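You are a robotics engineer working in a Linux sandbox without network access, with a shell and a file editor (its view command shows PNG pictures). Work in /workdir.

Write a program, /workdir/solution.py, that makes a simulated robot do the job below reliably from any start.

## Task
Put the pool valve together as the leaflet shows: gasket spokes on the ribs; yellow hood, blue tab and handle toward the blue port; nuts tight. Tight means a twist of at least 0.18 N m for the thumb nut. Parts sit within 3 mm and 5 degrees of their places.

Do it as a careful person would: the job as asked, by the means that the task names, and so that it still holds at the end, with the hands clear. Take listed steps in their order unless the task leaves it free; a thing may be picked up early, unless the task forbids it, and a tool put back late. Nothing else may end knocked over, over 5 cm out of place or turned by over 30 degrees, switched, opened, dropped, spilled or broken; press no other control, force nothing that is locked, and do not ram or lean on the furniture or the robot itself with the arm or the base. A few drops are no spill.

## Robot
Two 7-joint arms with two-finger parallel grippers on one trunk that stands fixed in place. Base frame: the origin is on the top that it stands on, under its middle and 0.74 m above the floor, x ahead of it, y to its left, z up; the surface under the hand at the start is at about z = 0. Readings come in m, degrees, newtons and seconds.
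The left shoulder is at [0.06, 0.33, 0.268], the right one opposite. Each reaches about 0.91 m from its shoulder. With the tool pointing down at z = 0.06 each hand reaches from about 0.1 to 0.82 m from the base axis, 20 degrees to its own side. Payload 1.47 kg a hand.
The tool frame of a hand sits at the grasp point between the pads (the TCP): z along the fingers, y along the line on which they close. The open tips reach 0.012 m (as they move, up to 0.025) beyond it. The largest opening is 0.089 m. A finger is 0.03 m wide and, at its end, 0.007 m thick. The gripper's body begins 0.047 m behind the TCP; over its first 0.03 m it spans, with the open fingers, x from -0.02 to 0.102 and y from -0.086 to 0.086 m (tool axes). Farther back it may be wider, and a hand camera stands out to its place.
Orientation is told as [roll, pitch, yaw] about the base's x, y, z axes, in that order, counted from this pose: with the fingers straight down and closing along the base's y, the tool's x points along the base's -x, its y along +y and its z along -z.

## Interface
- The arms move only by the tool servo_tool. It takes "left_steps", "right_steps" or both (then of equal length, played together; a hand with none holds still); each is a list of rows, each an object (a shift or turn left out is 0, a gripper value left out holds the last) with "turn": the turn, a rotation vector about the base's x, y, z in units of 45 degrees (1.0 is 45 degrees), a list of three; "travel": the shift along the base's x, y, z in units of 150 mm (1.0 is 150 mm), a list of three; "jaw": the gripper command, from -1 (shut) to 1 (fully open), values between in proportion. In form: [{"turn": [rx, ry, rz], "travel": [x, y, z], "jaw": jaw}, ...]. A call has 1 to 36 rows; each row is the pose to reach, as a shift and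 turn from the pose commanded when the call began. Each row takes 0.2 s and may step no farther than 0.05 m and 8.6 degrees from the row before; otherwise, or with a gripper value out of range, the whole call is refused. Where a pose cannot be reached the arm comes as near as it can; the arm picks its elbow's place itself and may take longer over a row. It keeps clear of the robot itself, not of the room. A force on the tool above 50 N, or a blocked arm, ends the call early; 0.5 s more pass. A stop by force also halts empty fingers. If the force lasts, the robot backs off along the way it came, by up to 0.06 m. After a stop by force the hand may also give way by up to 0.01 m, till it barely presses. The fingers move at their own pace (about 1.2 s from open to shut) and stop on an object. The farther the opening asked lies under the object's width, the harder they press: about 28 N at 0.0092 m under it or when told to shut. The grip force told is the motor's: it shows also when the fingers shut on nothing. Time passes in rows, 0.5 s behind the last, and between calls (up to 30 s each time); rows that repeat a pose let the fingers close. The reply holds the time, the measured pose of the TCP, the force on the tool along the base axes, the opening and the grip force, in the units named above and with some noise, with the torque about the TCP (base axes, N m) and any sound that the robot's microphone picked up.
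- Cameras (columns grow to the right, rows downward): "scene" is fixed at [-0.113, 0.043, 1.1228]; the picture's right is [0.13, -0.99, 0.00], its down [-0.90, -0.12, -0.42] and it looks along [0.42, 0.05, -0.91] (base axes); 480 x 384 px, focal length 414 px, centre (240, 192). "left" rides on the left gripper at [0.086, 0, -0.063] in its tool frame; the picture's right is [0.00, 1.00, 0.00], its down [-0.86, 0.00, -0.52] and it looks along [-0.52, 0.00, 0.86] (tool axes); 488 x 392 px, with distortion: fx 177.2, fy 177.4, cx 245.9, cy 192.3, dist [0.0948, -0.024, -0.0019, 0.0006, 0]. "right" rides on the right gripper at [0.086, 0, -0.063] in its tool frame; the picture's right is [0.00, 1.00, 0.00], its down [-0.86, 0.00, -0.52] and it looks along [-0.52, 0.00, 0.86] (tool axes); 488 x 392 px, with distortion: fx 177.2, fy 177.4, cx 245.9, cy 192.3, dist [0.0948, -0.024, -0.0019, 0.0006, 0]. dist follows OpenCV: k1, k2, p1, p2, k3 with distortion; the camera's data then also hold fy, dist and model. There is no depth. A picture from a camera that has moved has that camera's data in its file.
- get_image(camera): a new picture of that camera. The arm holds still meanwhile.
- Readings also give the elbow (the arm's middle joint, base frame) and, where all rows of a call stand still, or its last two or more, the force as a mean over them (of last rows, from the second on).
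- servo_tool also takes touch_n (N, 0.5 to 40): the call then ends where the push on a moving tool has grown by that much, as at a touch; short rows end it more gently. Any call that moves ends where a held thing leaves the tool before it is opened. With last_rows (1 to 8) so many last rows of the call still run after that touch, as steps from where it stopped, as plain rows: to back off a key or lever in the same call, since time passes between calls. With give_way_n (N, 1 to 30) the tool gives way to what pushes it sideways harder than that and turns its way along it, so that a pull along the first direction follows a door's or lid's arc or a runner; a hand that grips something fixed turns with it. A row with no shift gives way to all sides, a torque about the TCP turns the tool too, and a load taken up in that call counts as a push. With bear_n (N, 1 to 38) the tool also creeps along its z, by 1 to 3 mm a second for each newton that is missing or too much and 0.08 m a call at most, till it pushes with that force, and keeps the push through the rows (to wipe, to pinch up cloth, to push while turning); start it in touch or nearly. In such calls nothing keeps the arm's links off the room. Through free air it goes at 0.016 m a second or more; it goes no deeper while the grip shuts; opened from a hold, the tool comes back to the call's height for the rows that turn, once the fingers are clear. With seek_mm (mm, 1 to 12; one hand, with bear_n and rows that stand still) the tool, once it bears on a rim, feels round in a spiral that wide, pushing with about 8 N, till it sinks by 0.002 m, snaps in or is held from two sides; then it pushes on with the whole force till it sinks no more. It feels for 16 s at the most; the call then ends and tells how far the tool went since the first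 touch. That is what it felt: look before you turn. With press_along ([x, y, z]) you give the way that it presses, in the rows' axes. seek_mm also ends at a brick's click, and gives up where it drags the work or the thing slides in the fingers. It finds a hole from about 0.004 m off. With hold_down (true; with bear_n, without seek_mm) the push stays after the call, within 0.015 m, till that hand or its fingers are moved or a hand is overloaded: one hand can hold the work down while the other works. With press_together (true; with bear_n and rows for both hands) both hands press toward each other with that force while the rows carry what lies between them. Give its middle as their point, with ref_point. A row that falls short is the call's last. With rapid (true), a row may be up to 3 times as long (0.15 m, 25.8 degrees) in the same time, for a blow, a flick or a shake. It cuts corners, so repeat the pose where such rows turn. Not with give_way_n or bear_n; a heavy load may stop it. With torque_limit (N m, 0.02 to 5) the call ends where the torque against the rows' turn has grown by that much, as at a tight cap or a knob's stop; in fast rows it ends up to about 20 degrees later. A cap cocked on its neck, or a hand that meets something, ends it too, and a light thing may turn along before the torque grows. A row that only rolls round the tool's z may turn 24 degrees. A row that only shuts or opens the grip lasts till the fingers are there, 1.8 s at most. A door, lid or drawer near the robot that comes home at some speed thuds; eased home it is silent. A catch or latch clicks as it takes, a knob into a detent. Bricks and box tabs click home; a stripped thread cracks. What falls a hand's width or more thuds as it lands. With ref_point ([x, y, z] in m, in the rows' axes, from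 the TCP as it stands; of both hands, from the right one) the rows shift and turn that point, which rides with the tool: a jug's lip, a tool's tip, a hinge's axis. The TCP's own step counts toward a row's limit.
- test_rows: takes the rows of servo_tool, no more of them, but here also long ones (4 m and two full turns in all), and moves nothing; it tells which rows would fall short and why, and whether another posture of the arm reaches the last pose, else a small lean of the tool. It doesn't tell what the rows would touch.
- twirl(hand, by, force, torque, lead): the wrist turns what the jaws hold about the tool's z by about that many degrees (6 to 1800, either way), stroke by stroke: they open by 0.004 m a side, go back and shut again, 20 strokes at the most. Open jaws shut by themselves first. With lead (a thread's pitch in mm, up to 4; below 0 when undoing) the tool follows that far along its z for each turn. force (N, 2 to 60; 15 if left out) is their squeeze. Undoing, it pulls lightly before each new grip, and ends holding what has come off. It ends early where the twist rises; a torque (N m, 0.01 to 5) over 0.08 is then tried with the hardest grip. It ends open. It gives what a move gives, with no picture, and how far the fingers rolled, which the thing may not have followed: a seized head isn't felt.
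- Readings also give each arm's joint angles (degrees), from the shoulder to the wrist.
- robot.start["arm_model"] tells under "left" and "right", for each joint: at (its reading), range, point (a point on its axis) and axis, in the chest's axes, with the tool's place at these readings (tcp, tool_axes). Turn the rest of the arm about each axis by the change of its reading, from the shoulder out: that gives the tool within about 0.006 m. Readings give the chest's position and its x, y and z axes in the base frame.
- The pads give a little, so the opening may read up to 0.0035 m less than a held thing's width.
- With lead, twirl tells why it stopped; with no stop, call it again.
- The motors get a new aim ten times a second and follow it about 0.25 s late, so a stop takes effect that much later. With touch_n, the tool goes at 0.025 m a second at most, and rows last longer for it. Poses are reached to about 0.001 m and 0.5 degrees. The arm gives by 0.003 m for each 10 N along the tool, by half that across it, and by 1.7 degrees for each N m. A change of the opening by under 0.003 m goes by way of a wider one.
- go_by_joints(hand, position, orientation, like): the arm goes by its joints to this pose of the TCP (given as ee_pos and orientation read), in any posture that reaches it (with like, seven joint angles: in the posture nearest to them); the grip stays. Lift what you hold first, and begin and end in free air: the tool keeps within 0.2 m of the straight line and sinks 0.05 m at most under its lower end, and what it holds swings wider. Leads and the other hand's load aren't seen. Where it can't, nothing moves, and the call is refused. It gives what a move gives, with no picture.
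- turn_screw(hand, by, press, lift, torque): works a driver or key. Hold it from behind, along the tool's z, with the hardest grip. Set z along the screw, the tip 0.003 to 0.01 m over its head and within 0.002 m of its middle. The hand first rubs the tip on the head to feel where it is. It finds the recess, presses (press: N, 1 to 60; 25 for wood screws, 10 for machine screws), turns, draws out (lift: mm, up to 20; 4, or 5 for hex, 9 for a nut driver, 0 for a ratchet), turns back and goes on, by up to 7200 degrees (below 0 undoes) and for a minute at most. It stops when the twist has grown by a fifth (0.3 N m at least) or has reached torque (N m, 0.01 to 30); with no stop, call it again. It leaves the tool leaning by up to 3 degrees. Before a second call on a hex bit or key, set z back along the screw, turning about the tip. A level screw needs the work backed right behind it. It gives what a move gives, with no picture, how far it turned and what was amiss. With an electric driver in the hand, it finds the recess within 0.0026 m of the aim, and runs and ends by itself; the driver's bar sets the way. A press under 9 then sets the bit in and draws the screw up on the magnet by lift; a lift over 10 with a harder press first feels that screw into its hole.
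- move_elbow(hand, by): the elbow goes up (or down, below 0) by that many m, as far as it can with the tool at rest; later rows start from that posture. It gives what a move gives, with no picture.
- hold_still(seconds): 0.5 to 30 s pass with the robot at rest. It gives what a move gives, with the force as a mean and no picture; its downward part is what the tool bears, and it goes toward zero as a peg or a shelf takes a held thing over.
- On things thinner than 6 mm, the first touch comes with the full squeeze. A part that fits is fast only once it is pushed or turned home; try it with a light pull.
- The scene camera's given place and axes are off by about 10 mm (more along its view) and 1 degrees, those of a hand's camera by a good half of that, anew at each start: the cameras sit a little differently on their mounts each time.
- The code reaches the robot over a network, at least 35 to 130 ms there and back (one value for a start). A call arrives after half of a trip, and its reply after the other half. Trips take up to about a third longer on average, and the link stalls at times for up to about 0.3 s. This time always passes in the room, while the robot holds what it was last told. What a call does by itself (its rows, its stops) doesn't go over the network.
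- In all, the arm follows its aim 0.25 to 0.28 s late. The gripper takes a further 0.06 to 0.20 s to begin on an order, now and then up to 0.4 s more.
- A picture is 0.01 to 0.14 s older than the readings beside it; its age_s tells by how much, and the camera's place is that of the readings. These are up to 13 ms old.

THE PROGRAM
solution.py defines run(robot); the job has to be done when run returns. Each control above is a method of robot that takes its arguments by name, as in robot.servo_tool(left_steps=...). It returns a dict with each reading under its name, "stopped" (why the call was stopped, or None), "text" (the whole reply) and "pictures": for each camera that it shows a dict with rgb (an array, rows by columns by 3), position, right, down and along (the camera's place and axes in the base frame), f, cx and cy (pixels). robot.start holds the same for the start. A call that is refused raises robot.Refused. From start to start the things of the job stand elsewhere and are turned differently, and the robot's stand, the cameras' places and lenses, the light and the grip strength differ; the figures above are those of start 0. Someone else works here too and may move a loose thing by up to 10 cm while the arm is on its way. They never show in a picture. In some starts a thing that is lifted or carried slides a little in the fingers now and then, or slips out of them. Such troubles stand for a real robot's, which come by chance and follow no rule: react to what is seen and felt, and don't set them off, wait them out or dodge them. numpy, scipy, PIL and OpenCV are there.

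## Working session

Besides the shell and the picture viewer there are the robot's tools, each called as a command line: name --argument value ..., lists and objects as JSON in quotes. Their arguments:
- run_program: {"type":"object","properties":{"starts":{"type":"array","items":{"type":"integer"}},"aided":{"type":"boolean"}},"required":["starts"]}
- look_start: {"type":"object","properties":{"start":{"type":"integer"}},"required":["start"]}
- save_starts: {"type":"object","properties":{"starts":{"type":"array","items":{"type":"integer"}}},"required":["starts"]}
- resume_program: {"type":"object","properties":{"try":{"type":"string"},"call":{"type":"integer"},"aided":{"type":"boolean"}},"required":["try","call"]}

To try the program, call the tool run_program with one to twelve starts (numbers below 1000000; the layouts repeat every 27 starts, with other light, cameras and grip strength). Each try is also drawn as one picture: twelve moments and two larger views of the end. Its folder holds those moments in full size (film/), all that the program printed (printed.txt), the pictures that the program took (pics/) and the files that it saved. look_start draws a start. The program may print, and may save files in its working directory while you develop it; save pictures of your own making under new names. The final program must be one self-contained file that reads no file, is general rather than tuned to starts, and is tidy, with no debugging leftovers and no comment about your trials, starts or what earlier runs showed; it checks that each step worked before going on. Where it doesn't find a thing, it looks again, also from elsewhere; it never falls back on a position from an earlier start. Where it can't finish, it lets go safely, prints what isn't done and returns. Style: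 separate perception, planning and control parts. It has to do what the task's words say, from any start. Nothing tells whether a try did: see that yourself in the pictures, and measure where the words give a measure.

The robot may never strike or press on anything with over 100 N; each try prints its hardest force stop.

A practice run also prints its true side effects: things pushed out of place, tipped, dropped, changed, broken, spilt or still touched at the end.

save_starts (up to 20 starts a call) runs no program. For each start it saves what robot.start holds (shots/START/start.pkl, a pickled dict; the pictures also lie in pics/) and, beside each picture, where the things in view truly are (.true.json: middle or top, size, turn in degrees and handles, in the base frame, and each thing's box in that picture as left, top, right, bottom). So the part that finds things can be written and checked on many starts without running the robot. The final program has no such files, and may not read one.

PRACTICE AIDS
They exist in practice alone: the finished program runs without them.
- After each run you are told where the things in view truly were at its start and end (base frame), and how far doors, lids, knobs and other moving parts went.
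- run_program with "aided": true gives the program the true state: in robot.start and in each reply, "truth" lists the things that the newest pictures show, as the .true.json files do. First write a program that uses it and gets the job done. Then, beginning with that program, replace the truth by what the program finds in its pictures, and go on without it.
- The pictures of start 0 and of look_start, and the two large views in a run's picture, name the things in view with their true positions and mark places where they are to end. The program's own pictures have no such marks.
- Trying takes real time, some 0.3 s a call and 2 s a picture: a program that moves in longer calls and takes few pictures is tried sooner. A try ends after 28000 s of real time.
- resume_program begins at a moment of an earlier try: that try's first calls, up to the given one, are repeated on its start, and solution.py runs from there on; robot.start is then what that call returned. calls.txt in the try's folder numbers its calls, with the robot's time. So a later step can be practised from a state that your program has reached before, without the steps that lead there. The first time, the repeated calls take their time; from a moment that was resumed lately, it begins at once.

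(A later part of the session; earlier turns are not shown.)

```bash
cd /workdir && cat src/g_plan.py
```

```text
# ======================================================================================
# Planning: how to hold each part, and where it goes
# ======================================================================================

HOVER = 0.07
THREAD_LENGTH, THREAD_PITCH = 0.0065, 0.001
SHORTEST_STROKE = 56
AWKWARD = 7.0
STANCES = {"rotor": [rotation(X, 16)], "handle": [ON_SIDE, ON_SIDE.T, rotation(Y, -22)], "pin": [ON_SIDE],
           "nut": [FLAT, ON_SIDE], "spring": [FLAT, ON_SIDE]}
AROUND = [(np.array([*polar(1, turn), 0]), np.array([*polar(1, turn + 90), 0])) for turn in range(0, 180, 10)]


class Grip:
    """A way to hold a thing: the tool's pose in the thing's frame, and the width between the pads.

    It still holds if the fingers come to a stop up to `spare` short of that pose. A grip that is
    only planned asks for more `clearance` round the hand than one that has been taken.
    In a `makeshift` one the thing may turn, so it only serves to carry it to a better place.
    """

    def __init__(self, tool, point, width, opening, spare=0.0, cost=0.0, clearance=0.8 * MM, makeshift=False):
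        self.tool, self.point, self.width, self.opening = tool, point, width, opening
        self.spare, self.cost, self.clearance, self.makeshift = spare, cost, clearance, makeshift


def pinches(point, closing, down, width, play, depth, leans=(0,), rise=15.0, cost=0.0):
    """Grips round a point (mm), with the camera on either side and the tool leaning about the closing line.

    The pads' lowest corner passes the point by `depth`; at the point their edge lies at most `rise` higher.
    """
    grips = []
    for y in (closing, -closing):
        for lean in leans:
            z = rotation(y, lean) @ down
            x, sine = np.cross(y, z), np.sin(np.radians(abs(lean)))
            along = min(15.0, rise / max(sine, 1e-6))
            edge = np.add(point, (depth - along * sine) * down) + (15 - along) * np.sign(lean) * x
            place = edge * MM - tip_reach(width * MM) * z
            grips.append(Grip(Pose(place, np.c_[x, y, z]), np.multiply(point, MM), width * MM, (width + play) * MM,
                              max(2.5, 0.7 * min(depth, 8)) * MM, cost + abs(lean) / 30))
    return grips


def round_pinches(height, width, play, depth, leans, rise=15.0, cost=0.0):
    return [grip for _, closing in AROUND
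            for grip in pinches((0, 0, height), closing, -Z, width, play, depth, leans, rise, cost)]


def slanted_pinches(height, width):
    """Grips that serve a short cylinder both when it stands and when it lies."""
    return [grip for out, closing in AROUND[::9] for side in (-1, 1) for end in (-1, 1)
            for grip in pinches((0, 0, height), closing, unit(side * out + end * Z), width, 14, 0.5, cost=2.0)]


def lying_pinches(height, width, leans, endwise=False):
    """Grips across a short cylinder that lies, or on its two ends, for places too tight for a slanted hand."""
    return [grip for out, closing in AROUND[::9] for side in (-1, 1)
            for grip in pinches((0, 0, height), Z if endwise else closing, side * out, width, 12, 8, leans, 4.5, 2.0)]


def on_stem_flat(leans=(0,)):
    return pinches((0, 0, 79), Y, -Z, 7.6, 24, 9, leans)


def over_cheeks(down):
    """Grips on either end of the pin's head, which lean so that the pads pass over the cheeks of its cradle."""
    return [grip for end, depth, way in ((-16, 6.3, 1), (-4.4, 4.8, -1))
            for grip in pinches((0, 0, end), np.cross(Z, down), down, 16, 5, depth, (-18, 18)) if way * grip.tool.R[2, 2] > 0]


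def makeshift_grips(thing):
    """Grips from above in every direction, for a small thing that lies where its proper grips have no room."""
    shape, middle, grips = thing.kind.shape, thing.middle / MM, []
    points = thing.pose(np.vstack([shape.inner, shape.corners])) / MM - middle
    deepest = min(-points[:, 2].min() - 2, 7)
    for (out, closing), aside, depth in product(AROUND, (0, -5, 5, -10, 10, -20, 20), (deepest, -4)):
        between = points[np.abs(points @ out - aside) < 15]
        reached = between[between[:, 2] > -depth + 5 * (depth < 0)]
        if (abs(aside) + 2 < shape.radius / MM and len(reached) and np.ptp(reached @ out) > 11
                and np.ptp(reached @ closing) > np.ptp(between @ closing) - 1.5):
            low, high = (between @ closing).min(), (between @ closing).max()
            centre = middle + aside * out + (low + high) / 2 * closing
            grips += pinches(centre, closing, -Z, high - low, 7, depth, (0,) if aside or depth < 0 else (0, -20, 20, -40, 40),
                             abs(depth), (high - low + abs(aside) - depth) / 20)
    return [Grip(thing.pose.inv @ grip.tool, thing.pose.inv(grip.point), grip.width, 0.004 * np.ceil(grip.opening / 0.004),
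                 grip.spare, grip.cost, makeshift=True) for grip in grips]


@lru_cache(maxsize=None)
def grips_for(name, on_rest):
    """The grips for a kind of thing; `on_rest` tells that it lies on a wooden rest."""
    few, many = (0, -15, 15), (0, -15, 15, -28, 28)
    most = (*many, -7, 7, -40, 40)
    if name == "gasket":
        return [grip for turn in range(0, 360, 60) for grip in pinches(
            (*polar(30, turn), 4), np.array([*polar(1, turn + 90), 0]), -Z, 7.1, 7.5, 2.7, few)]
    if name == "rotor":
        return on_stem_flat(many) + round_pinches(50, 17.8, 20, 14, (0, -20, 20, -40, 40), cost=1.0) + [
            grip for turn in range(60, 301, 30) for grip in pinches(
                (*polar(47, turn), 3), Z, np.array([*polar(-1, turn), 0]), 10, 20, 11, (0, -20, 20), cost=1.0)]
    if name == "washer":
        return round_pinches(3, 34, 12, 1.8, most, rise=1.8)
    if name == "spring":
        return round_pinches(12, 30, 16, 6, most, rise=5) + slanted_pinches(12, 30) + lying_pinches(12, 30, many)
    if name == "cover":
        return round_pinches(26, 52, 22, 13, many)
    if name == "nut":
        knob_down = [grip for _, closing in AROUND[::9] for grip in pinches((0, 0, 11.5), closing, Z, 25.2, 14, 4.3, (-45, 45), 4.3)]
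        return (round_pinches(11.5, 25.2, 16, 7, most, rise=5) + slanted_pinches(11.5, 25.2) + knob_down
                + lying_pinches(11.5, 25.2, many) + lying_pinches(8.5, 17, many, endwise=True))
    if name == "handle":
        return [grip for x, cost in ((-4, 0), (32, 0.6)) for grip in pinches((x, 0, 12), Y, -Z, 25.2, 17, 8, many, cost=cost)] + [
            grip for x, z, slope, width, cost in ((33, 12, 0, 22.8, 0), (95, 16.7, 10.5, 17, 0.6)) for side in (-Y, Y)
            for grip in pinches((x, 0, z), rotation(Y, -slope) @ Z, side, width, 18, 8, many, cost=cost)] + [
            grip for side in (-Y, Y) for grip in pinches((63.7, 0, -17.5), X, side, 19.7, 14, 7, cost=2.5)] + [
            grip for x in (-4, 32, 85) for grip in pinches((x, 0, 12), Y, Z, 25.2, 17, 7, (0, -30, 30, -45, 45), 7, 1.0)]
    return [grip for down in (X, Y, -X, -Y) for grip in over_cheeks(down) + (
        [] if on_rest else pinches((0, 0, -16), np.cross(Z, down), down, 16, 12, 4.5))]


class Seat:
    """Where a part belongs on the valve, and the way along which it gets there from `run` m before.

    The hand brings it to within `short` m of there, and something else does the rest.
    """

    def __init__(self, name, pose, run, way=-Z, short=0.0):
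        self.kind, self.pose, self.way, self.back = KINDS[name], pose, way, -way * (run - short)
        self.part, self.turns = None, 0
        self.goals = [pose.shifted(-way * short) @ upright(0, 0, 0, turn) for turn in range(0, 360, self.kind.period or 15)]

    def miss(self, pose):
        """By how many m and degrees a part at this pose is off the seat; a small part's play counts less."""
        local = self.pose.inv @ pose
        twist = abs(wrap(local.yaw, self.kind.period)) if self.kind.period else 0.0
        if self.kind.shape.small:
            return np.linalg.norm(local.p * (0.6, 0.6, 1.2)), 0.6 * local.tilt
        return np.linalg.norm(local.p), np.hypot(local.tilt, twist)

    def fits(self, pose, most_shift=0.004, most_turn=4.0):
        shift, turn = self.miss(pose)
        return shift < most_shift and turn < most_turn

    def engages(self, pose):
        """Whether a part at this pose is somewhere on its way in."""
        off = pose.p - self.goals[0].p
        return np.linalg.norm(np.cross(off, self.way)) < 0.008 and (self.back - off) @ self.way < 0

    def bears(self, nut):
        """Whether a nut stands on this stud; from above its two ends are hard to tell apart."""
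        return np.linalg.norm((nut.middle - self.pose.p)[:2]) < 0.008 and abs(nut.pose.R[2, 2]) > 0.9 and nut.doubts < 2


def seats_on(body):
    """The leaflet's steps in their order; x of the body points to its blue port."""
    def at(height, place=(0, 0)):
        return body @ Pose(np.array([place[0], place[1], height]) * MM)

    return [Seat("gasket", at(50), 0.044), Seat("rotor", at(60), 0.036), Seat("washer", at(78.3), 0.079, short=0.002),
            Seat("spring", at(84.3), 0.073), Seat("cover", at(85), 0.071),
            *[Seat("nut", at(93, stud), 0.02, short=THREAD_LENGTH) for stud in STUDS], Seat("handle", at(127), 0.03),
            Seat("pin", at(139.4, (0, -12.2)) @ Pose(R=rotation(X, -90)), 0.038, way=body.R @ Y)]


class Stroke:
    """A sweep of the hand round a stud: from a pose, clockwise by `span` degrees."""

    def __init__(self, cost, start, span):
        self.cost, self.start, self.span = cost, start, span

    def at(self, degrees):
        """The tool's pose so far along; it sinks with the thread."""
        return self.start.turned(rotation(Z, -degrees)).shifted(THREAD_PITCH * (self.span / 2 - degrees) / 360 * Z)

    def progress(self, tool):
        return wrap(self.start.yaw - tool.yaw - self.span / 2) + self.span / 2


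class Planner:
    """Rates one arm's poses among the obstacles; a cost is infinite where something cannot be done.

    `shortfalls` lists the poses that the arm has failed to reach.
    """

    def __init__(self, linkage, obstacles, table, shortfalls):
        self.linkage, self.obstacles, self.table, self.shortfalls = linkage, obstacles, table, shortfalls

    def risks(self, tools):
        """Per tool pose a cost for being near the other arm's base, or like a pose that was not reached; twice rules it out."""
        p, R = stack(tools)
        from_base = carried(tools, np.array([-0.15 * Z, CAMERA.p]))[..., :2] - self.linkage.shoulder[:2] * (1, -1)
        cost = 2 * ramp(np.linalg.norm(from_base, axis=2) + (0, 0.04), 0.24, 0.16).max(1)
        failures = sum((ramp(np.linalg.norm(p - pose.p, axis=1), 0.1, 0.03) * ramp((R * pose.R).sum((1, 2)), 1.5, 2.9)
                        for pose in self.shortfalls), np.zeros(len(p)))
        return np.where(failures < 1.8, cost + 3 * failures, np.inf)

    def costs(self, tools, gap, backs, least=0.8 * MM):
        """Per tool pose the cost of being there and of backing away from it by its vector."""
        tools, backs = np.array(tools), np.broadcast_to(backs, (len(tools), 3))
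        line = [[tool.shifted(share * back) for tool, back in zip(tools, backs)] for share in (0, 0.2, 0.5, 1)]
        free = np.min([hand_clearances(poses, gap, self.obstacles) for poses in line], axis=0)
        lean = np.array([180 - tool.tilt for tool in tools])
        costs = np.where((free > least) & (hand_heights(tools, gap) > 0.5 * MM) & (lean < 65),
                         ramp(free, least + 0.007, least) + lean / 40, np.inf)
        fine = np.flatnonzero(np.isfinite(costs))
        if len(fine):
            ends = [poses[i] for poses in (line[0], line[-1]) for i in fine]
            costs[fine] += (strains(self.linkage, ends, self.obstacles) + self.risks(ends)).reshape(2, -1).max(0)
        return costs

    def pick_costs(self, thing, grips):
        """Per grip the cost of taking a thing with it; one that is like two that missed is ruled out."""
        costs = np.array([grip.cost for grip in grips])
        for opening in {grip.opening for grip in grips}:
            group = [i for i, grip in enumerate(grips) if grip.opening == opening]
            tools = [thing.pose @ grips[i].tool for i in group]
            costs[group] += self.costs(tools, opening, [-HOVER * tool.R[:, 2] for tool in tools])
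            points = carried(tools, hand_balls(round(opening, 3))[0])
            from_rests = np.where(points[..., 2] < RESTS_TOP, self.table.from_rests(points), np.inf)
            costs[group] += ramp(from_rests, 0.012, 0.002).sum(1) / 8 + 6 * thing.elusive * ramp(from_rests.min(1), 0.007, 0.0)
            p, R = stack(tools)
            failures = sum(ramp(np.abs(R[:, :, 1] @ miss.R[:, 1]), 0.75, 1) * ramp(R[:, :, 2] @ miss.R[:, 2], 0.9, 1)
                           * ramp(np.linalg.norm(p - miss.p, axis=1), 0.025, 0.005) for miss in thing.misses)
            costs[group] += np.where(failures < 1.6, 1.5 * failures, np.inf)
        return costs

    def best_placing(self, grip, goals, back):
        """The cost and the best of the goals for a thing that is held with this grip."""
        costs = self.costs([goal @ grip.tool for goal in goals], grip.opening, back, grip.clearance)
        return costs.min(), goals[costs.argmin()]

    def best_stroke(self, seat, gap):
        """A long and easy stroke round a nut's stud; near an arm's base only a leaning hand has one."""
        strokes, spans = [], np.arange(SHORTEST_STROKE, 320, 8)
        for lean in (0, -10, 10, -20, 20):
            tools = [facing(seat.pose((0, 0, (30 + abs(lean) / 10) * MM)), -turn, lean) for turn in range(0, 360, 8)]
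            costs = self.costs(tools, gap, HOVER * Z) + 2 * self.risks(tools) + 2 * bool(lean)
            joints = self.linkage.solve(tools)[0]
            costs[(np.abs(joints[:, 6]) > 158) | (np.abs(joints - np.roll(joints, 1, 0)).max(1) > 25)] = np.inf
            for first, tool in enumerate(tools):
                totals = (np.cumsum(np.roll(costs, -first))[spans // 8] * 8 + 1000) / spans
                strokes.append(Stroke(totals.min(), tool, int(spans[totals.argmin()])))
        return cheapest(strokes)

    def free_spots(self, kind, near, shunned, count=3):
        """Places on the bare table where a thing may be set down, roomy ones near a point and far from some others first."""
        spots = table_grid(WORK_AREA, 0.03).reshape(-1, 3)
        reach = np.linalg.norm((spots - self.linkage.shoulder)[:, :2], axis=1)
        spots = spots[(reach > 0.25) & (reach < 0.55) & (self.table.inside(spots) > 0.12) & (spots[:, 0] > 0.15)]
        room = np.minimum(self.table.from_clutter(spots), clearances(spots[:, None] + 0.005 * Z, 0.0, self.obstacles, 0.2))
        room -= kind.shape.radius
        aversion = sum(ramp(np.linalg.norm(spots - place, axis=1), 0.1, 0.0) for place in shunned)
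        order = np.argsort(np.linalg.norm(spots - near, axis=1) + ramp(room, 0.06, 0.0) + aversion)
        return spots[order][room[order] > 0.005][:count]

    def best_look(self, poses, gap=FULL_GAP):
        """The first of the poses that is easy to reach, else the easiest, else None."""
        costs = self.costs(poses, gap, 0.02 * Z, least=0.012) - [(180 - pose.tilt) / 40 for pose in poses]
        return poses[(np.maximum(costs, 0.6) + 0.01 * np.arange(len(poses))).argmin()] if np.isfinite(costs.min()) else None


def grips_agree(first, second):
    """Whether two hands can hold a thing at once with these grips, and each can come and go."""
    if not 70 < angle_between(first.tool.R[:, 2], second.tool.R[:, 2]) < 130:
        return False
    for staying, moving in ((first, second), (second, first)):
        centres, radii = hand_balls(round(staying.width + 0.006, 3))
        line = [drawn_back(moving.tool, by) for by in (0, 0.015, 0.04)]
        if hand_clearances(line, moving.opening, [(Cloud(centres, radii), staying.tool)]).min() < 0.005:
            return False
    return True


def best_meeting(giver, taker, given, taken, thing):
    """The cost and the pose of a thing at which two hands, leaning evenly, can both hold it."""
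    level = Rotation.align_vectors([-Z], [unit(given.R[:, 2] + taken.R[:, 2])])[0].as_matrix()
    across, apart = level @ (taken.R[:, 2] - given.R[:, 2]), giver.linkage.shoulder - taker.linkage.shoulder
    square_on = np.degrees(np.arctan2(apart[1], apart[0]) - np.arctan2(across[1], across[0]))
    poses = [Pose((x, y, z), rotation(Z, square_on + turn) @ level) for x in (0.3, 0.38, 0.46) for y in (-0.12, 0, 0.12)
             for z in (0.13, 0.21) for turn in (0, -25, 25)]
    costs = np.array([np.linalg.norm(pose.p - thing.middle) + 4 * pose.p[2] for pose in poses])
    for planner, holds in ((giver, given), (taker, taken)):
        tools = [pose @ holds for pose in poses]
        costs += planner.costs(tools, 0.045, [-HOVER * tool.R[:, 2] for tool in tools], least=0.025)
    costs[clearances(carried(poses, thing.kind.shape.corners), 0.0, giver.obstacles) < 0.02] = np.inf
    return costs.min(), poses[costs.argmin()]


class Leg:
    """Where a held thing goes next: onto its seat, into the other hand with the grip `taken`, or onto the table."""

    def __init__(self, cost, goal=None, seat=None, taken=None):
        self.cost, self.goal, self.seat, self.taken = cost, goal, seat, taken


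def cheapest(legs):
    return min(legs, key=lambda leg: leg.cost, default=Leg(np.inf))


class Routes:
    """The ways for a thing to go, best first: straight to its seat, through the other hand, or by the table.

    `planners` has a planner for each of the two hands. Without a seat the thing is only put aside,
    and one whose hold is in doubt goes by the table if it can.
    """

    def __init__(self, planners, thing, seat):
        self.planners, self.thing, self.seat, self.dead_ends = planners, thing, seat, []
        self.grips = grips_for(thing.kind.name, thing.on_rest)
        self.onward = [self.to_seat, self.to_other_hand] if seat else []
        aside = [partial(self.to_table, stance) for stance in STANCES.get(thing.kind.name, [FLAT])]
        self.ways = aside + self.onward if thing.doubts > 1 else self.onward + aside

    def to_seat(self, hand, grip):
        return Leg(*self.planners[hand].best_placing(grip, self.seat.goals, self.seat.back), seat=self.seat)

    def to_other_hand(self, hand, grip):
        other = next(other for other in self.planners if other is not hand)
        offers = sorted(((taken.cost + self.to_seat(other, taken).cost, taken) for taken in self.grips
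                         if grips_agree(grip, taken)), key=by_score)
        legs = []
        for onward, taken in offers[:3]:
            cost, meeting = best_meeting(self.planners[hand], self.planners[other], grip.tool, taken.tool, self.thing)
            legs.append(Leg(cost + onward, meeting, taken=taken))
        return cheapest(legs)

    def to_table(self, stance, hand, grip):
        kind, planner = self.thing.kind, self.planners[hand]
        spins = [stance @ rotation(Z, spin) for spin in range(0, 360, 360 if kind.period else 90)]
        spin = min(spins, key=lambda R: (R @ grip.tool.R)[2, 2])
        rests = [resting(kind.shape, rotation(Z, yaw) @ spin) for yaw in range(0, 360, 30)]
        goals = [rest.shifted(spot) for spot in planner.free_spots(kind, self.thing.middle, self.dead_ends) for rest in rests]
        if not goals:
            return Leg(np.inf)
        drop = max(0.0, MM - hand_heights([goals[0] @ grip.tool], grip.opening)[0])
        cost, goal = planner.best_placing(grip, [goal.shifted(drop * Z) for goal in goals], HOVER * Z)
        return Leg(cost + drop / 0.005 if drop < 0.008 else np.inf, goal)

    def to_table_unturned(self, hand, grip):
        return self.to_table(self.thing.pose.R, hand, grip)

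    def next_leg(self, hand, grip):
        """The best leg for a thing that is in hand, or None; of places on the table, one is sought from which it can go on."""
        tried = []
        for _ in range(5):
            legs = (way(hand, grip) for way in ([] if grip.makeshift else self.ways) + [self.to_table_unturned])
            leg = next((leg for leg in legs if np.isfinite(leg.cost)), None)
            if leg is None:
                break
            if leg.seat or leg.taken or not self.seat or self.leads_on(leg.goal):
                return leg
            tried.append(leg)
            self.dead_ends.append(leg.goal.p)
        return tried[0] if tried else None

    def leads_on(self, pose):
        """Whether the thing, set down at a pose, could go from there to its seat without a further stop on the table."""
        routes = Routes(self.planners, Thing(self.thing.kind, pose), self.seat)
        return routes.best_among([pick for pick in routes.picks(routes.grips)[:25] if pick[0] < AWKWARD], routes.onward) is not None

    def picks(self, grips):
        """(cost, hand, grip) of the ways to take the thing up, cheapest first; a hand that is near is preferred."""
        return sorted(((cost + np.linalg.norm(self.thing.middle - hand.tool.p) / 2, hand, grip)
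                       for hand, planner in self.planners.items()
                       for cost, grip in zip(planner.pick_costs(self.thing, grips), grips) if np.isfinite(cost)), key=by_score)

    def best_pick(self):
        """The hand and the grip with which the best way begins, or None.

        For a small thing that is not on its rest, a longer way beats an awkward grip.
        """
        proper, small = self.picks(self.grips), self.thing.kind.shape.small
        limit = AWKWARD - 3 * self.thing.elusive if small and not self.thing.on_rest else np.inf
        easy = [pick for pick in proper if pick[0] < limit]
        best = self.best_among(easy, self.ways)
        if best is None and small:
            awkward = proper[len(easy):]
            makeshift = [pick for pick in self.picks(makeshift_grips(self.thing)) if not awkward or pick[0] < awkward[0][0]]
            best = self.best_among(makeshift, [self.to_table_unturned]) or self.best_among(awkward, self.ways)
        return best

    def best_among(self, picks, ways):
        for way in ways:
            least, best = np.inf, None
            for cost, hand, grip in picks[:80]:
                if cost + 0.3 < least and (best is None or way != self.to_other_hand or cost < picks[0][0] + 0.7):
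                    total = cost + way(hand, grip).cost
                    if total < least:
                        least, best = total, (hand, grip)
            if best:
                note("choose", self.thing.kind.name, self.thing.pose, getattr(way, "__name__", "table"), least, best[0].side, self.thing.pose @ best[1].tool)
                return best
        return None
```

```bash
cd /workdir && cat src/d_search.py && ls dev && cat dev/build.py
```

```text
# ======================================================================================
# Perception: finding things by their colours
# ======================================================================================

PROBES = np.array([polar(np.sqrt((i + 0.5) / 500), 137.508 * i) for i in range(500)])
NO_SHIFT = np.zeros((1, 3))
ON_TABLE = stiffness((15, 15, 4, 5, 5, 25))
SETTLED = stiffness((8, 8, 0.7, 1, 1, 12))
ADRIFT = stiffness((15, 15, 15, 20, 20, 20))
MAP_STEP = 0.004
PALE = ("white", "grey", "steel", "beige")
CONFUSED_WITH = {"steel": (*PALE, "black"), "chrome": (*PALE, "black"), "shiny": PALE, "white": PALE}


def shade(kind, height):
    """The colour that tells a thing from its ground; up on the grey rotor or the black cover only its shine does."""
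    if kind.name == "pin":
        return "shiny" if height > 0.085 else "chrome"
    return {"washer": "bright", "spring": "coiled"}.get(kind.name, kind.colour) if height > 0.06 else kind.colour


def square(centre, half):
    return np.array([np.subtract(centre[:2], half), np.add(centre[:2], 1.001 * half)])


def table_map(views, colour, box, height, screens, wary=False):
    """How much each place at this height shows the colour in the views, and the places."""
    grid = table_grid(box, MAP_STEP, height)
    coarse = grid[1::3, 1::3]
    points = coarse.reshape(-1, 3)
    total, weights = np.zeros(grid.shape[:2]), np.full(grid.shape[:2], 1e-3)
    for view in views:
        seen = view.sees(points, screens, wary) / np.linalg.norm(points - view.eye.p, axis=1) ** 3
        weight = cv2.erode(cv2.resize(seen.reshape(coarse.shape[:2]), grid.shape[1::-1],
                                      interpolation=cv2.INTER_NEAREST), np.ones((3, 3)))
        total, weights = total + weight * sample(view.likeness(colour), view.project(grid)), weights + weight
    return total / weights, grid


def wood_map(views, screens, height, least):
    shown = table_map(views, "wood", WORK_AREA, height, screens)[0]
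    return cv2.morphologyEx((shown > least).astype(np.uint8), cv2.MORPH_OPEN, np.ones((2, 2)))


def distance_map(marked):
    return (cv2.distanceTransform(1 - marked.astype(np.uint8), cv2.DIST_L2, 3) * MAP_STEP).astype(np.float32)


def best_fillings(shape, shown, origin):
    """Poses at which a shape lies on what a volume shows most, best first; they are climbed to from random ones."""
    random, points = np.random.default_rng(0), shape.inner[:80] - shape.middle
    surround = gaussian_filter(shown, 0.6 * shape.radius / MAP_STEP, mode="constant")
    places = origin + random.uniform(0, shown.shape, (20000, 3)) * MAP_STEP
    turns = Rotation.from_quat(random.normal(size=(20000, 4))).as_matrix()

    def merits(relief, places, turns):
        spots = (places[:, None] + points @ turns.transpose(0, 2, 1) - origin) / MAP_STEP
        return map_coordinates(relief, spots.T, order=1, cval=-0.3).mean(0)

    for blur, count in ((3, 400), (2, 300), (1.2, 200), (0.6, 100), (0.3, 60)):
        relief = gaussian_filter(shown, blur) - 0.8 * surround
        order = np.argsort(-merits(relief, places, turns))[:count]
        places, turns = places[order], turns[order]
        best = merits(relief, places, turns)
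        for _ in range(40):
            steps = random.normal(size=(count, 6)) * random.uniform(0.2, 2, (count, 1)) * blur * MAP_STEP
            moved, turned = places + steps[:, :3], Rotation.from_rotvec(2 * steps[:, 3:] / shape.radius).as_matrix() @ turns
            merit = merits(relief, moved, turned)
            better = merit > best
            places[better], turns[better], best[better] = moved[better], turned[better], merit[better]
    return [Pose(places[i] - turns[i] @ shape.middle, turns[i]) for i in np.argsort(-best)]


class Table:
    """The outline of the table top, the wooden rests that stand on it, and where it is bare."""

    def __init__(self, views, screens):
        shown, grid = table_map(views, "table", WORK_AREA, 0.0, screens)
        patches = cv2.connectedComponents(cv2.erode((shown > 0.6).astype(np.uint8), np.ones((3, 3))))[1]
        sizes = np.bincount(patches.ravel())
        top = grid[(patches > 0) & (sizes[patches] > 500)][:, :2]
        self.sides, self.span = ConvexHull(top).equations, (top[:, 1].min(), top[:, 1].max())
        wood = wood_map(views, screens, 0.012, 0.45)
        self.rest_distances = distance_map(wood)
        self.clutter_distances = distance_map(wood | (cv2.medianBlur(shown.astype(np.float32), 5) < 0.6))

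    def redraw_rests(self, views, screens, place):
        """Maps the rests round a place anew from near views, at the height at which these agree best."""
        near = np.linalg.norm((table_grid(WORK_AREA, MAP_STEP) - place)[..., :2], axis=2) < 0.06
        wood = max((wood_map(views, screens, height, 0.65) & near for height in (0.012, 0.021, RESTS_TOP)), key=np.sum)
        self.rest_distances = distance_map(np.where(near, wood, self.rest_distances == 0))

    def inside(self, points):
        """How far within the table's edge the points lie."""
        return -(points[..., :2] @ self.sides[:, :2].T + self.sides[:, 2]).max(-1)

    def from_rests(self, points):
        return sample(self.rest_distances, (points[..., 1::-1] - WORK_AREA[0, ::-1]) / MAP_STEP)

    def from_clutter(self, points):
        return sample(self.clutter_distances, (points[..., 1::-1] - WORK_AREA[0, ::-1]) / MAP_STEP)


class Finder:
    """Looks for things in some views, among the (shape, pose) screens that are known already."""

    def __init__(self, views, screens, table):
        self.views, self.screens, self.table = views, screens, table

    def nearest(self, shape, place, count):
        """A finder with only the views that show most of a place, from nearest."""
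        points = place + 0.7 * shape.radius * np.c_[PROBES[::25], np.zeros(20)] + (0, 0, 0.01)
        merits = [view.sees(points, self.screens).mean() ** 2 / np.linalg.norm(view.eye.p - place) for view in self.views]
        return Finder([self.views[i] for i in np.argsort(merits)[::-1][:count]], self.screens, self.table)

    def blobs(self, kind, box, floor):
        """Places where the kind's colour stands out in a patch of about its size, plainest first."""
        size = min(kind.shape.radius, 0.12) / MAP_STEP
        height = floor + min(kind.resting_poses[0](kind.shape.middle)[2], 0.03 if kind.shape.radius > 0.03 else 0.01)
        screens = [(shape, at) for shape, at in self.screens if kind.colour != "white" or shape not in (GASKET, COVER)]
        shown, grid = table_map(self.views, shade(kind, height), box, height, screens, wary=not floor)
        shown *= self.table.inside(grid) > 0.03
        relief = cv2.GaussianBlur(shown, (0, 0), 0.4 * size) - 0.9 * cv2.GaussianBlur(shown, (0, 0), 1.0 * size)
        peaks = np.argwhere((relief == maximum_filter(relief, int(size) + 1)) & (relief > 0.03))
        return [grid[tuple(at)] * (1, 1, 0) for at in sorted(peaks, key=lambda at: -relief[tuple(at)])]

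    def colour_match(self, kind, pose, view, shifts):
        """Per shift of a thing how well its area agrees with its colour's, and how much of it is in sight."""
        shape, eye, centre = kind.shape, view.eye.p, pose(kind.shape.middle)
        across = unit(np.cross(centre - eye, (0.31, 0.53, 0.19)))
        probes = centre + 1.25 * shape.radius * PROBES @ [across, unit(np.cross(centre - eye, across))]
        rays = probes - eye
        reach, solid = shape.cast(pose.inv(eye), rays @ pose.R)
        lowest = pose(shape.corners)[:, 2].min()
        floor = lowest + 2 * MM if shape.small and lowest > RESTS_TOP else 0.0
        ground = eye + (eye[2] - floor) / np.maximum(-rays[:, 2:], 1e-3) * rays
        points = np.where(solid[:, None] < 0, ground, eye + np.minimum(reach, 9)[:, None] * rays)
        seen = view.sees(points, self.screens) & ((self.table.inside(ground) > 0) | (solid >= 0) & (not shape.small))
        colours = np.array([s.colour for s in shape.solids] + ["none"])[solid]
        own = colours == kind.colour
        pixels, moves = view.project(probes), view.project(centre + shifts) - view.project(centre)

        def shown(group):
            likeness = view.likeness(shade(kind, centre[2]))
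            return sample(likeness, pixels[seen & group] + moves[:, None]).sum(1), (seen & group).sum()

        (inside, area), (outside, around) = shown(own), shown(solid < 0)
        match = inside / (area + 0.5 * outside + 1) * (1 - outside / (around + 10))
        return match, area / max(own.sum(), 1)

    def mark_match(self, kind, pose, shifts=NO_SHIFT):
        """Per shift how much of a thing's mark shows its colour; a mark that no view shows counts a quarter."""
        corners = next(solid.corners for solid in kind.shape.solids if solid.colour == kind.mark)
        found, count = 0.25, 1.0
        for view in self.views:
            eye = pose.inv(view.eye.p)
            rays = (2 * corners + corners.mean(0)) / 3 - eye
            reach, solid = kind.shape.cast(eye, rays)
            on_mark = np.array([s.colour == kind.mark for s in kind.shape.solids] + [False])[solid]
            points = pose(eye + reach[on_mark, None] * rays[on_mark])
            points = points[view.sees(points, self.screens)]
            found = found + 8 * sample(view.likeness(kind.mark), view.project(points + shifts[:, None])).sum(1) / len(rays)
            count += 8 * len(points) / len(rays)
        return found / count

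    def marked(self, kind, pose):
        """A pose, spun so that the thing's mark, if it has one, lies on its colour."""
        spins = [pose @ upright(0, 0, 0, turn) for turn in range(0, 360, 10)]
        return max(spins, key=lambda spun: self.mark_match(kind, spun).max()) if kind.mark else pose

    def agreement(self, kind, pose, shifts=NO_SHIFT):
        """The colour match over all views; what none of them shows well counts for little."""
        matches, shares = zip(*[self.colour_match(kind, pose, view, shifts) for view in self.views])
        match = np.square(shares) @ matches / max(np.square(shares).sum(), 0.25)
        return match * (0.5 + 0.5 * ramp(self.mark_match(kind, pose, shifts), 0, 0.7)) if kind.mark else match

    def best_shift(self, kind, pose, reach):
        shifts = table_grid(square((0, 0), reach), reach / 4).reshape(-1, 3)
        match = self.agreement(kind, pose, shifts)
        return match.max(), pose.shifted(shifts[match.argmax()])

    def sight(self, kind, pose, firmness=ON_TABLE, spreads=QUICK):
        """Fits a thing near a pose; gives a rating, 0 to about 1, of whether it is truly there, and the pose."""
        pose, support = fit(kind.shape, pose, self.views, firmness, self.screens, spreads)
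        return self.agreement(kind, pose)[0] * np.sqrt(0.2 + 1.6 * support), pose

    def standing_out(self, kind, pose):
        """The share of a thing that its best view shows against a ground that is not of like colour."""
        alike = CONFUSED_WITH.get(shade(kind, pose(kind.shape.middle)[2]), ())
        confusing = np.array([False] + [shape.solids[0].colour in alike for shape, _ in self.screens])
        shares = []
        for eye in (view.eye.p for view in self.views if alike):
            rays = pose(kind.shape.inner[::5]) - eye
            reaches = [shape.cast(at.inv(eye), rays @ at.R, -2 * MM - 0.03 * shape.radius)[0] for shape, at in self.screens]
            shares.append(1 - confusing[np.argmin([np.full(len(rays), 9.0)] + reaches, axis=0)].mean())
        return max(shares, default=1.0)

    def credit(self, kind, rating, pose, floor):
        """A sighting with its rating lowered unless the thing has room, rests on something and stands out.

        Up on the valve, plain edges make up for a ground of like colour.
        """
        inner = pose(kind.shape.inner)
        if any((shape.distance(at.inv(inner)) < -1.5 * MM).mean() > 0.08 for shape, at in self.screens):
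            return 0.0, pose
        by_edges = ramp(rating, 0.62, 0.85) if floor > RESTS_TOP else 0.0
        factor = 0.35 + 0.65 * max(ramp(self.standing_out(kind, pose), 0.1, 0.6), by_edges)
        if kind.shape.small:
            lowest = pose(kind.shape.corners)[:, 2].min() - floor
            afloat = min(abs(lowest - support) for support in ([0] if floor else kind.supports))
            factor *= (1 - 0.3 * ramp(afloat, 2 * MM, 6 * MM)) * ramp(lowest, -0.015, -0.004)
        if kind.name in ("nut", "spring"):
            factor *= 1 if pose.tilt < 30 else 0.85 if pose.tilt < 70 else 0.99 if kind.name == "nut" else 0.95
        return rating * factor, pose

    def floors_under(self, place, below):
        """The heights, rising and lower than `below`, of what a small thing at this place would rest on."""
        eye, rays = place * (1, 1, 0) + 3 * Z, np.c_[0.012 * PROBES[::20], np.full(25, -3.0)]
        tops = np.array([3 * (1 - shape.cast(at.inv(eye), rays @ at.R)[0]) for shape, at in self.screens
                         if not shape.small or at.p[2] > RESTS_TOP])
        return np.sort(np.max(tops, axis=0, where=tops < below, initial=0.0)).round(4)

    def guesses(self, kind, place, floor, reach, count):
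        """For each way of resting about a place so many (pose, floor) that cover the thing's colour best."""
        floors, poses = {floor}, kind.resting_poses
        if kind.shape.small:
            under = self.floors_under(place, floor + RESTS_TOP)
            floors = {floor, under[-1]} if floor < RESTS_TOP else {under[len(under) // 2], under[-1]}
            poses = [pose.shifted(pose(kind.shape.inner).mean(0) * (-0.6, -0.6, 0)) for pose in poses]
        tried = sorted(((*self.best_shift(kind, pose.shifted(place + floor * Z), reach), floor)
                        for floor in floors for pose in poses), key=by_score, reverse=True)
        stances = {}
        for match, pose, floor in tried:
            stance = np.r_[pose.R[:, 2], pose.p[2] / 0.03, pose.R[:, 0] * (kind.period == 360 and not kind.mark) / 5]
            alike = stances.setdefault((round(pose.tilt), floor), [])
            new = len(alike) < count and not any(np.allclose(stance, other, atol=0.1) for other in alike)
            if new and match > max(0.15, 0.7 * tried[0][0]):
                alike.append(stance)
                yield pose, floor

    def examine(self, kind, place, floor=0.0, tries=4):
        """The best sighting of a thing that rests about a place, at this height or on something low there."""
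        shape, best = kind.shape, (0.0, Pose(place), floor)
        reach, near = min(0.45 * shape.radius, 0.1), self.nearest(shape, place, 3)
        for pose, floor in self.nearest(shape, place, 1).guesses(kind, place, floor, reach, tries):
            turns = (0,) if shape.small else np.array([0, -1, 1]) * kind.yaw_step / 3
            pose = pose if shape.small else near.best_shift(kind, pose, reach)[1]
            _, pose = max((near.best_shift(kind, pose.turned(rotation(Z, turn), pose(shape.middle)), reach / 3)
                           for turn in turns), key=by_score)
            sighting = near.sight(kind, self.marked(kind, pose), SETTLED if shape.small else ON_TABLE)
            best = max(best, (*near.credit(kind, *sighting, floor), floor), key=by_score)
        rating, pose, floor = best
        if not rating:
            return rating, pose
        again, freed = near.credit(kind, *near.sight(kind, pose, spreads=QUICK if shape.small else THOROUGH), floor)
        return max((rating, pose), (again * (0.9 if shape.small else 1), freed), key=by_score)

    def fallen(self, kind, box, others):
        """The best sighting of a large thing that may lie at any angle within a box, and is none of the `others`."""
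        shape, tried, sightings = kind.shape, [], []
        views = [view.ignoring(kind.colour, others) for view in self.views]
        shown = np.stack([table_map(views, kind.colour, box, height, self.screens)[0] for height in np.arange(0, 0.2, MAP_STEP)], -1)
        for pose in best_fillings(shape, shown, np.r_[box[0], 0]):
            stance = np.r_[pose(shape.middle) / 0.06, pose.R[:, 2]]
            if len(tried) < 5 and not any(np.allclose(stance, other, atol=0.2) for other in tried):
                tried.append(stance)
                for _ in range(2):
                    pose = self.marked(kind, pose)
                    rating, pose = self.sight(kind, pose, ADRIFT, THOROUGH)
                sightings.append(self.credit(kind, rating, pose, 0.0))
        return max(sightings, key=by_score)

    def leaning(self, kind, place):
        """The best sighting of a small thing that leans on a low one about a place."""
        shifts = np.array(list(product(range(-16, 17, 4), range(-16, 17, 4), range(-8, 13, 4)))) * MM
        leans = [rotation((*polar(1, way), 0), lean) for lean in (25, 55) for way in range(0, 360, 45)]
        poses = [Pose(place + 0.016 * Z - R @ kind.shape.middle, R) for R in leans]
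        matches = [self.agreement(kind, pose, shifts) for pose in poses]
        best = sorted(((match.max(), pose.shifted(shifts[match.argmax()])) for match, pose in zip(matches, poses)), key=by_score)[-3:]
        return max((self.sight(kind, self.sight(kind, pose, ADRIFT)[1], ADRIFT) for _, pose in best), key=by_score)

    def follow(self, kind, pose):
        """The best sighting of a thing last seen at a pose, which may have been misjudged or moved."""
        place = pose(kind.shape.middle) * (1, 1, 0)
        lowest = pose(kind.shape.corners)[:, 2].min()
        floor = self.floors_under(place, max(lowest, 0.002) + 0.006)[-1]
        rating, pose = self.credit(kind, *self.sight(kind, self.best_shift(kind, pose, 0.008)[1], spreads=THOROUGH), floor)
        sightings = [(rating * (0.88 if kind.shape.small else 1), pose)]
        if kind.shape.small or kind.name == "handle" or rating < kind.sure + 0.15:
            sightings.append(self.examine(kind, place, floor * (lowest > RESTS_TOP), 15 if kind.name == "nut" else 4))
        if kind.name == "washer" and len(self.views) > 1 and self.floors_under(place, RESTS_TOP)[-1] > 0.006:
            sightings.append(self.leaning(kind, place))
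        if max(sightings, key=by_score)[0] < kind.sure:
            sightings += self.search(kind, square(place, 0.13))
        return max(sightings, key=by_score)

    def search(self, kind, box=WORK_AREA, count=1, floor=0.0):
        """(rating, pose) of the likeliest things of a kind that rest within a box, best first."""
        sightings = []
        for place in self.blobs(kind, box, floor)[:count + 5]:
            if sum(rating > kind.sure for rating, _ in sightings) < count:
                sightings.append(self.examine(kind, place, floor))
        distinct = []
        for rating, pose in sorted(sightings, key=by_score, reverse=True):
            middle = pose(kind.shape.middle)
            if all(np.linalg.norm(middle - other(kind.shape.middle)) > kind.shape.radius for _, other in distinct):
                distinct.append((rating, pose))
        return distinct
bodies.json
build.py
devtail.py
e1.py
e2.py
e3.py
e4.py
e5.py
e6.py
ed.py
eng.py
guardb.pkl
kin.py
m2.pkl
mont.py
old
probe1.py
probe2.py
replay.py
show.sh
t1.py
t10.py
t100.py
t101.py
t102.py
t103.py
t104.py
t105.py
t106.py
t107.py
t108.py
t11.py
t110.py
t111.py
t112.py
t113.py
t114.py
t115.py
t12.py
t13.py
t14.py
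t15.py
t16.py
t17.py
t18.py
t19.py
t2.py
t20.py
t21.py
t22.py
t23.py
t24.py
t25.py
t26.py
t27.py
t28.py
t29.py
t3.py
t30.py
t31.py
t32.py
t33.py
t34.py
t35.py
t36.py
t37.py
t38.py
t4.py
t40.py
t41.py
t42.py
t43.py
t44.py
t45.py
t46.py
t47.py
t48.py
t49.py
t5.py
t50.py
t51.py
t52.py
t53.py
t54.py
t55.py
t56.py
t57.py
t58.py
t59.py
t6.py
t60.py
t61.py
t62.py
t63.py
t64.py
t7.py
t70.py
t71.py
t72.py
t73.py
t74.py
t75.py
t76.py
t77.py
t78.py
t79.py
t8.py
t80.py
t81.py
t82.py
t83.py
t84.py
t85.py
t86.py
t87.py
t88.py
t89.py
t9.py
t90.py
t91.py
t92.py
t93.py
t94.py
t95.py
t96.py
t97.py
unused.py
x1.py
x_drop.py
x_faults.py
x_guard.py
x_many.py
xlib.py
import glob,sys,re
src=''.join(open(f).read()+'\n' for f in sorted(glob.glob('/workdir/src/[a-z]_*.py')))
if 'final' in sys.argv:
    import ast
    lines=src.split('\n'); drop=set()
    for n in ast.walk(ast.parse(src)):
        if isinstance(n,ast.Expr) and isinstance(n.value,ast.Call) and getattr(n.value.func,'id','')=='note': drop|=set(range(n.lineno-1,n.end_lineno))
    src='\n'.join(l for i,l in enumerate(lines) if i not in drop).rstrip()+'\n'
else:
    for extra in sys.argv[1:]:
        if extra.startswith('resume='):
            run,call=extra[7:].split(':'); src+='RESUME=%r\n'%glob.glob(f'/workdir/runs/{run}*/state_{call}.pkl')[0]
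        elif extra=='noscrew': src+='SKIP_SCREW=True\n'
        elif extra.startswith('cap='): src+='CAP=%s\n'%extra[4:]
        elif extra.startswith('stop='): src+='STOP_AT=%s\n'%extra[5:]
        else: src+=open(extra).read()
    src+=open('/workdir/dev/devtail.py').read()
compile(src,'solution.py','exec'); open('/workdir/solution.py','w').write(src); print(len(src.split('\n')),'lines')
```

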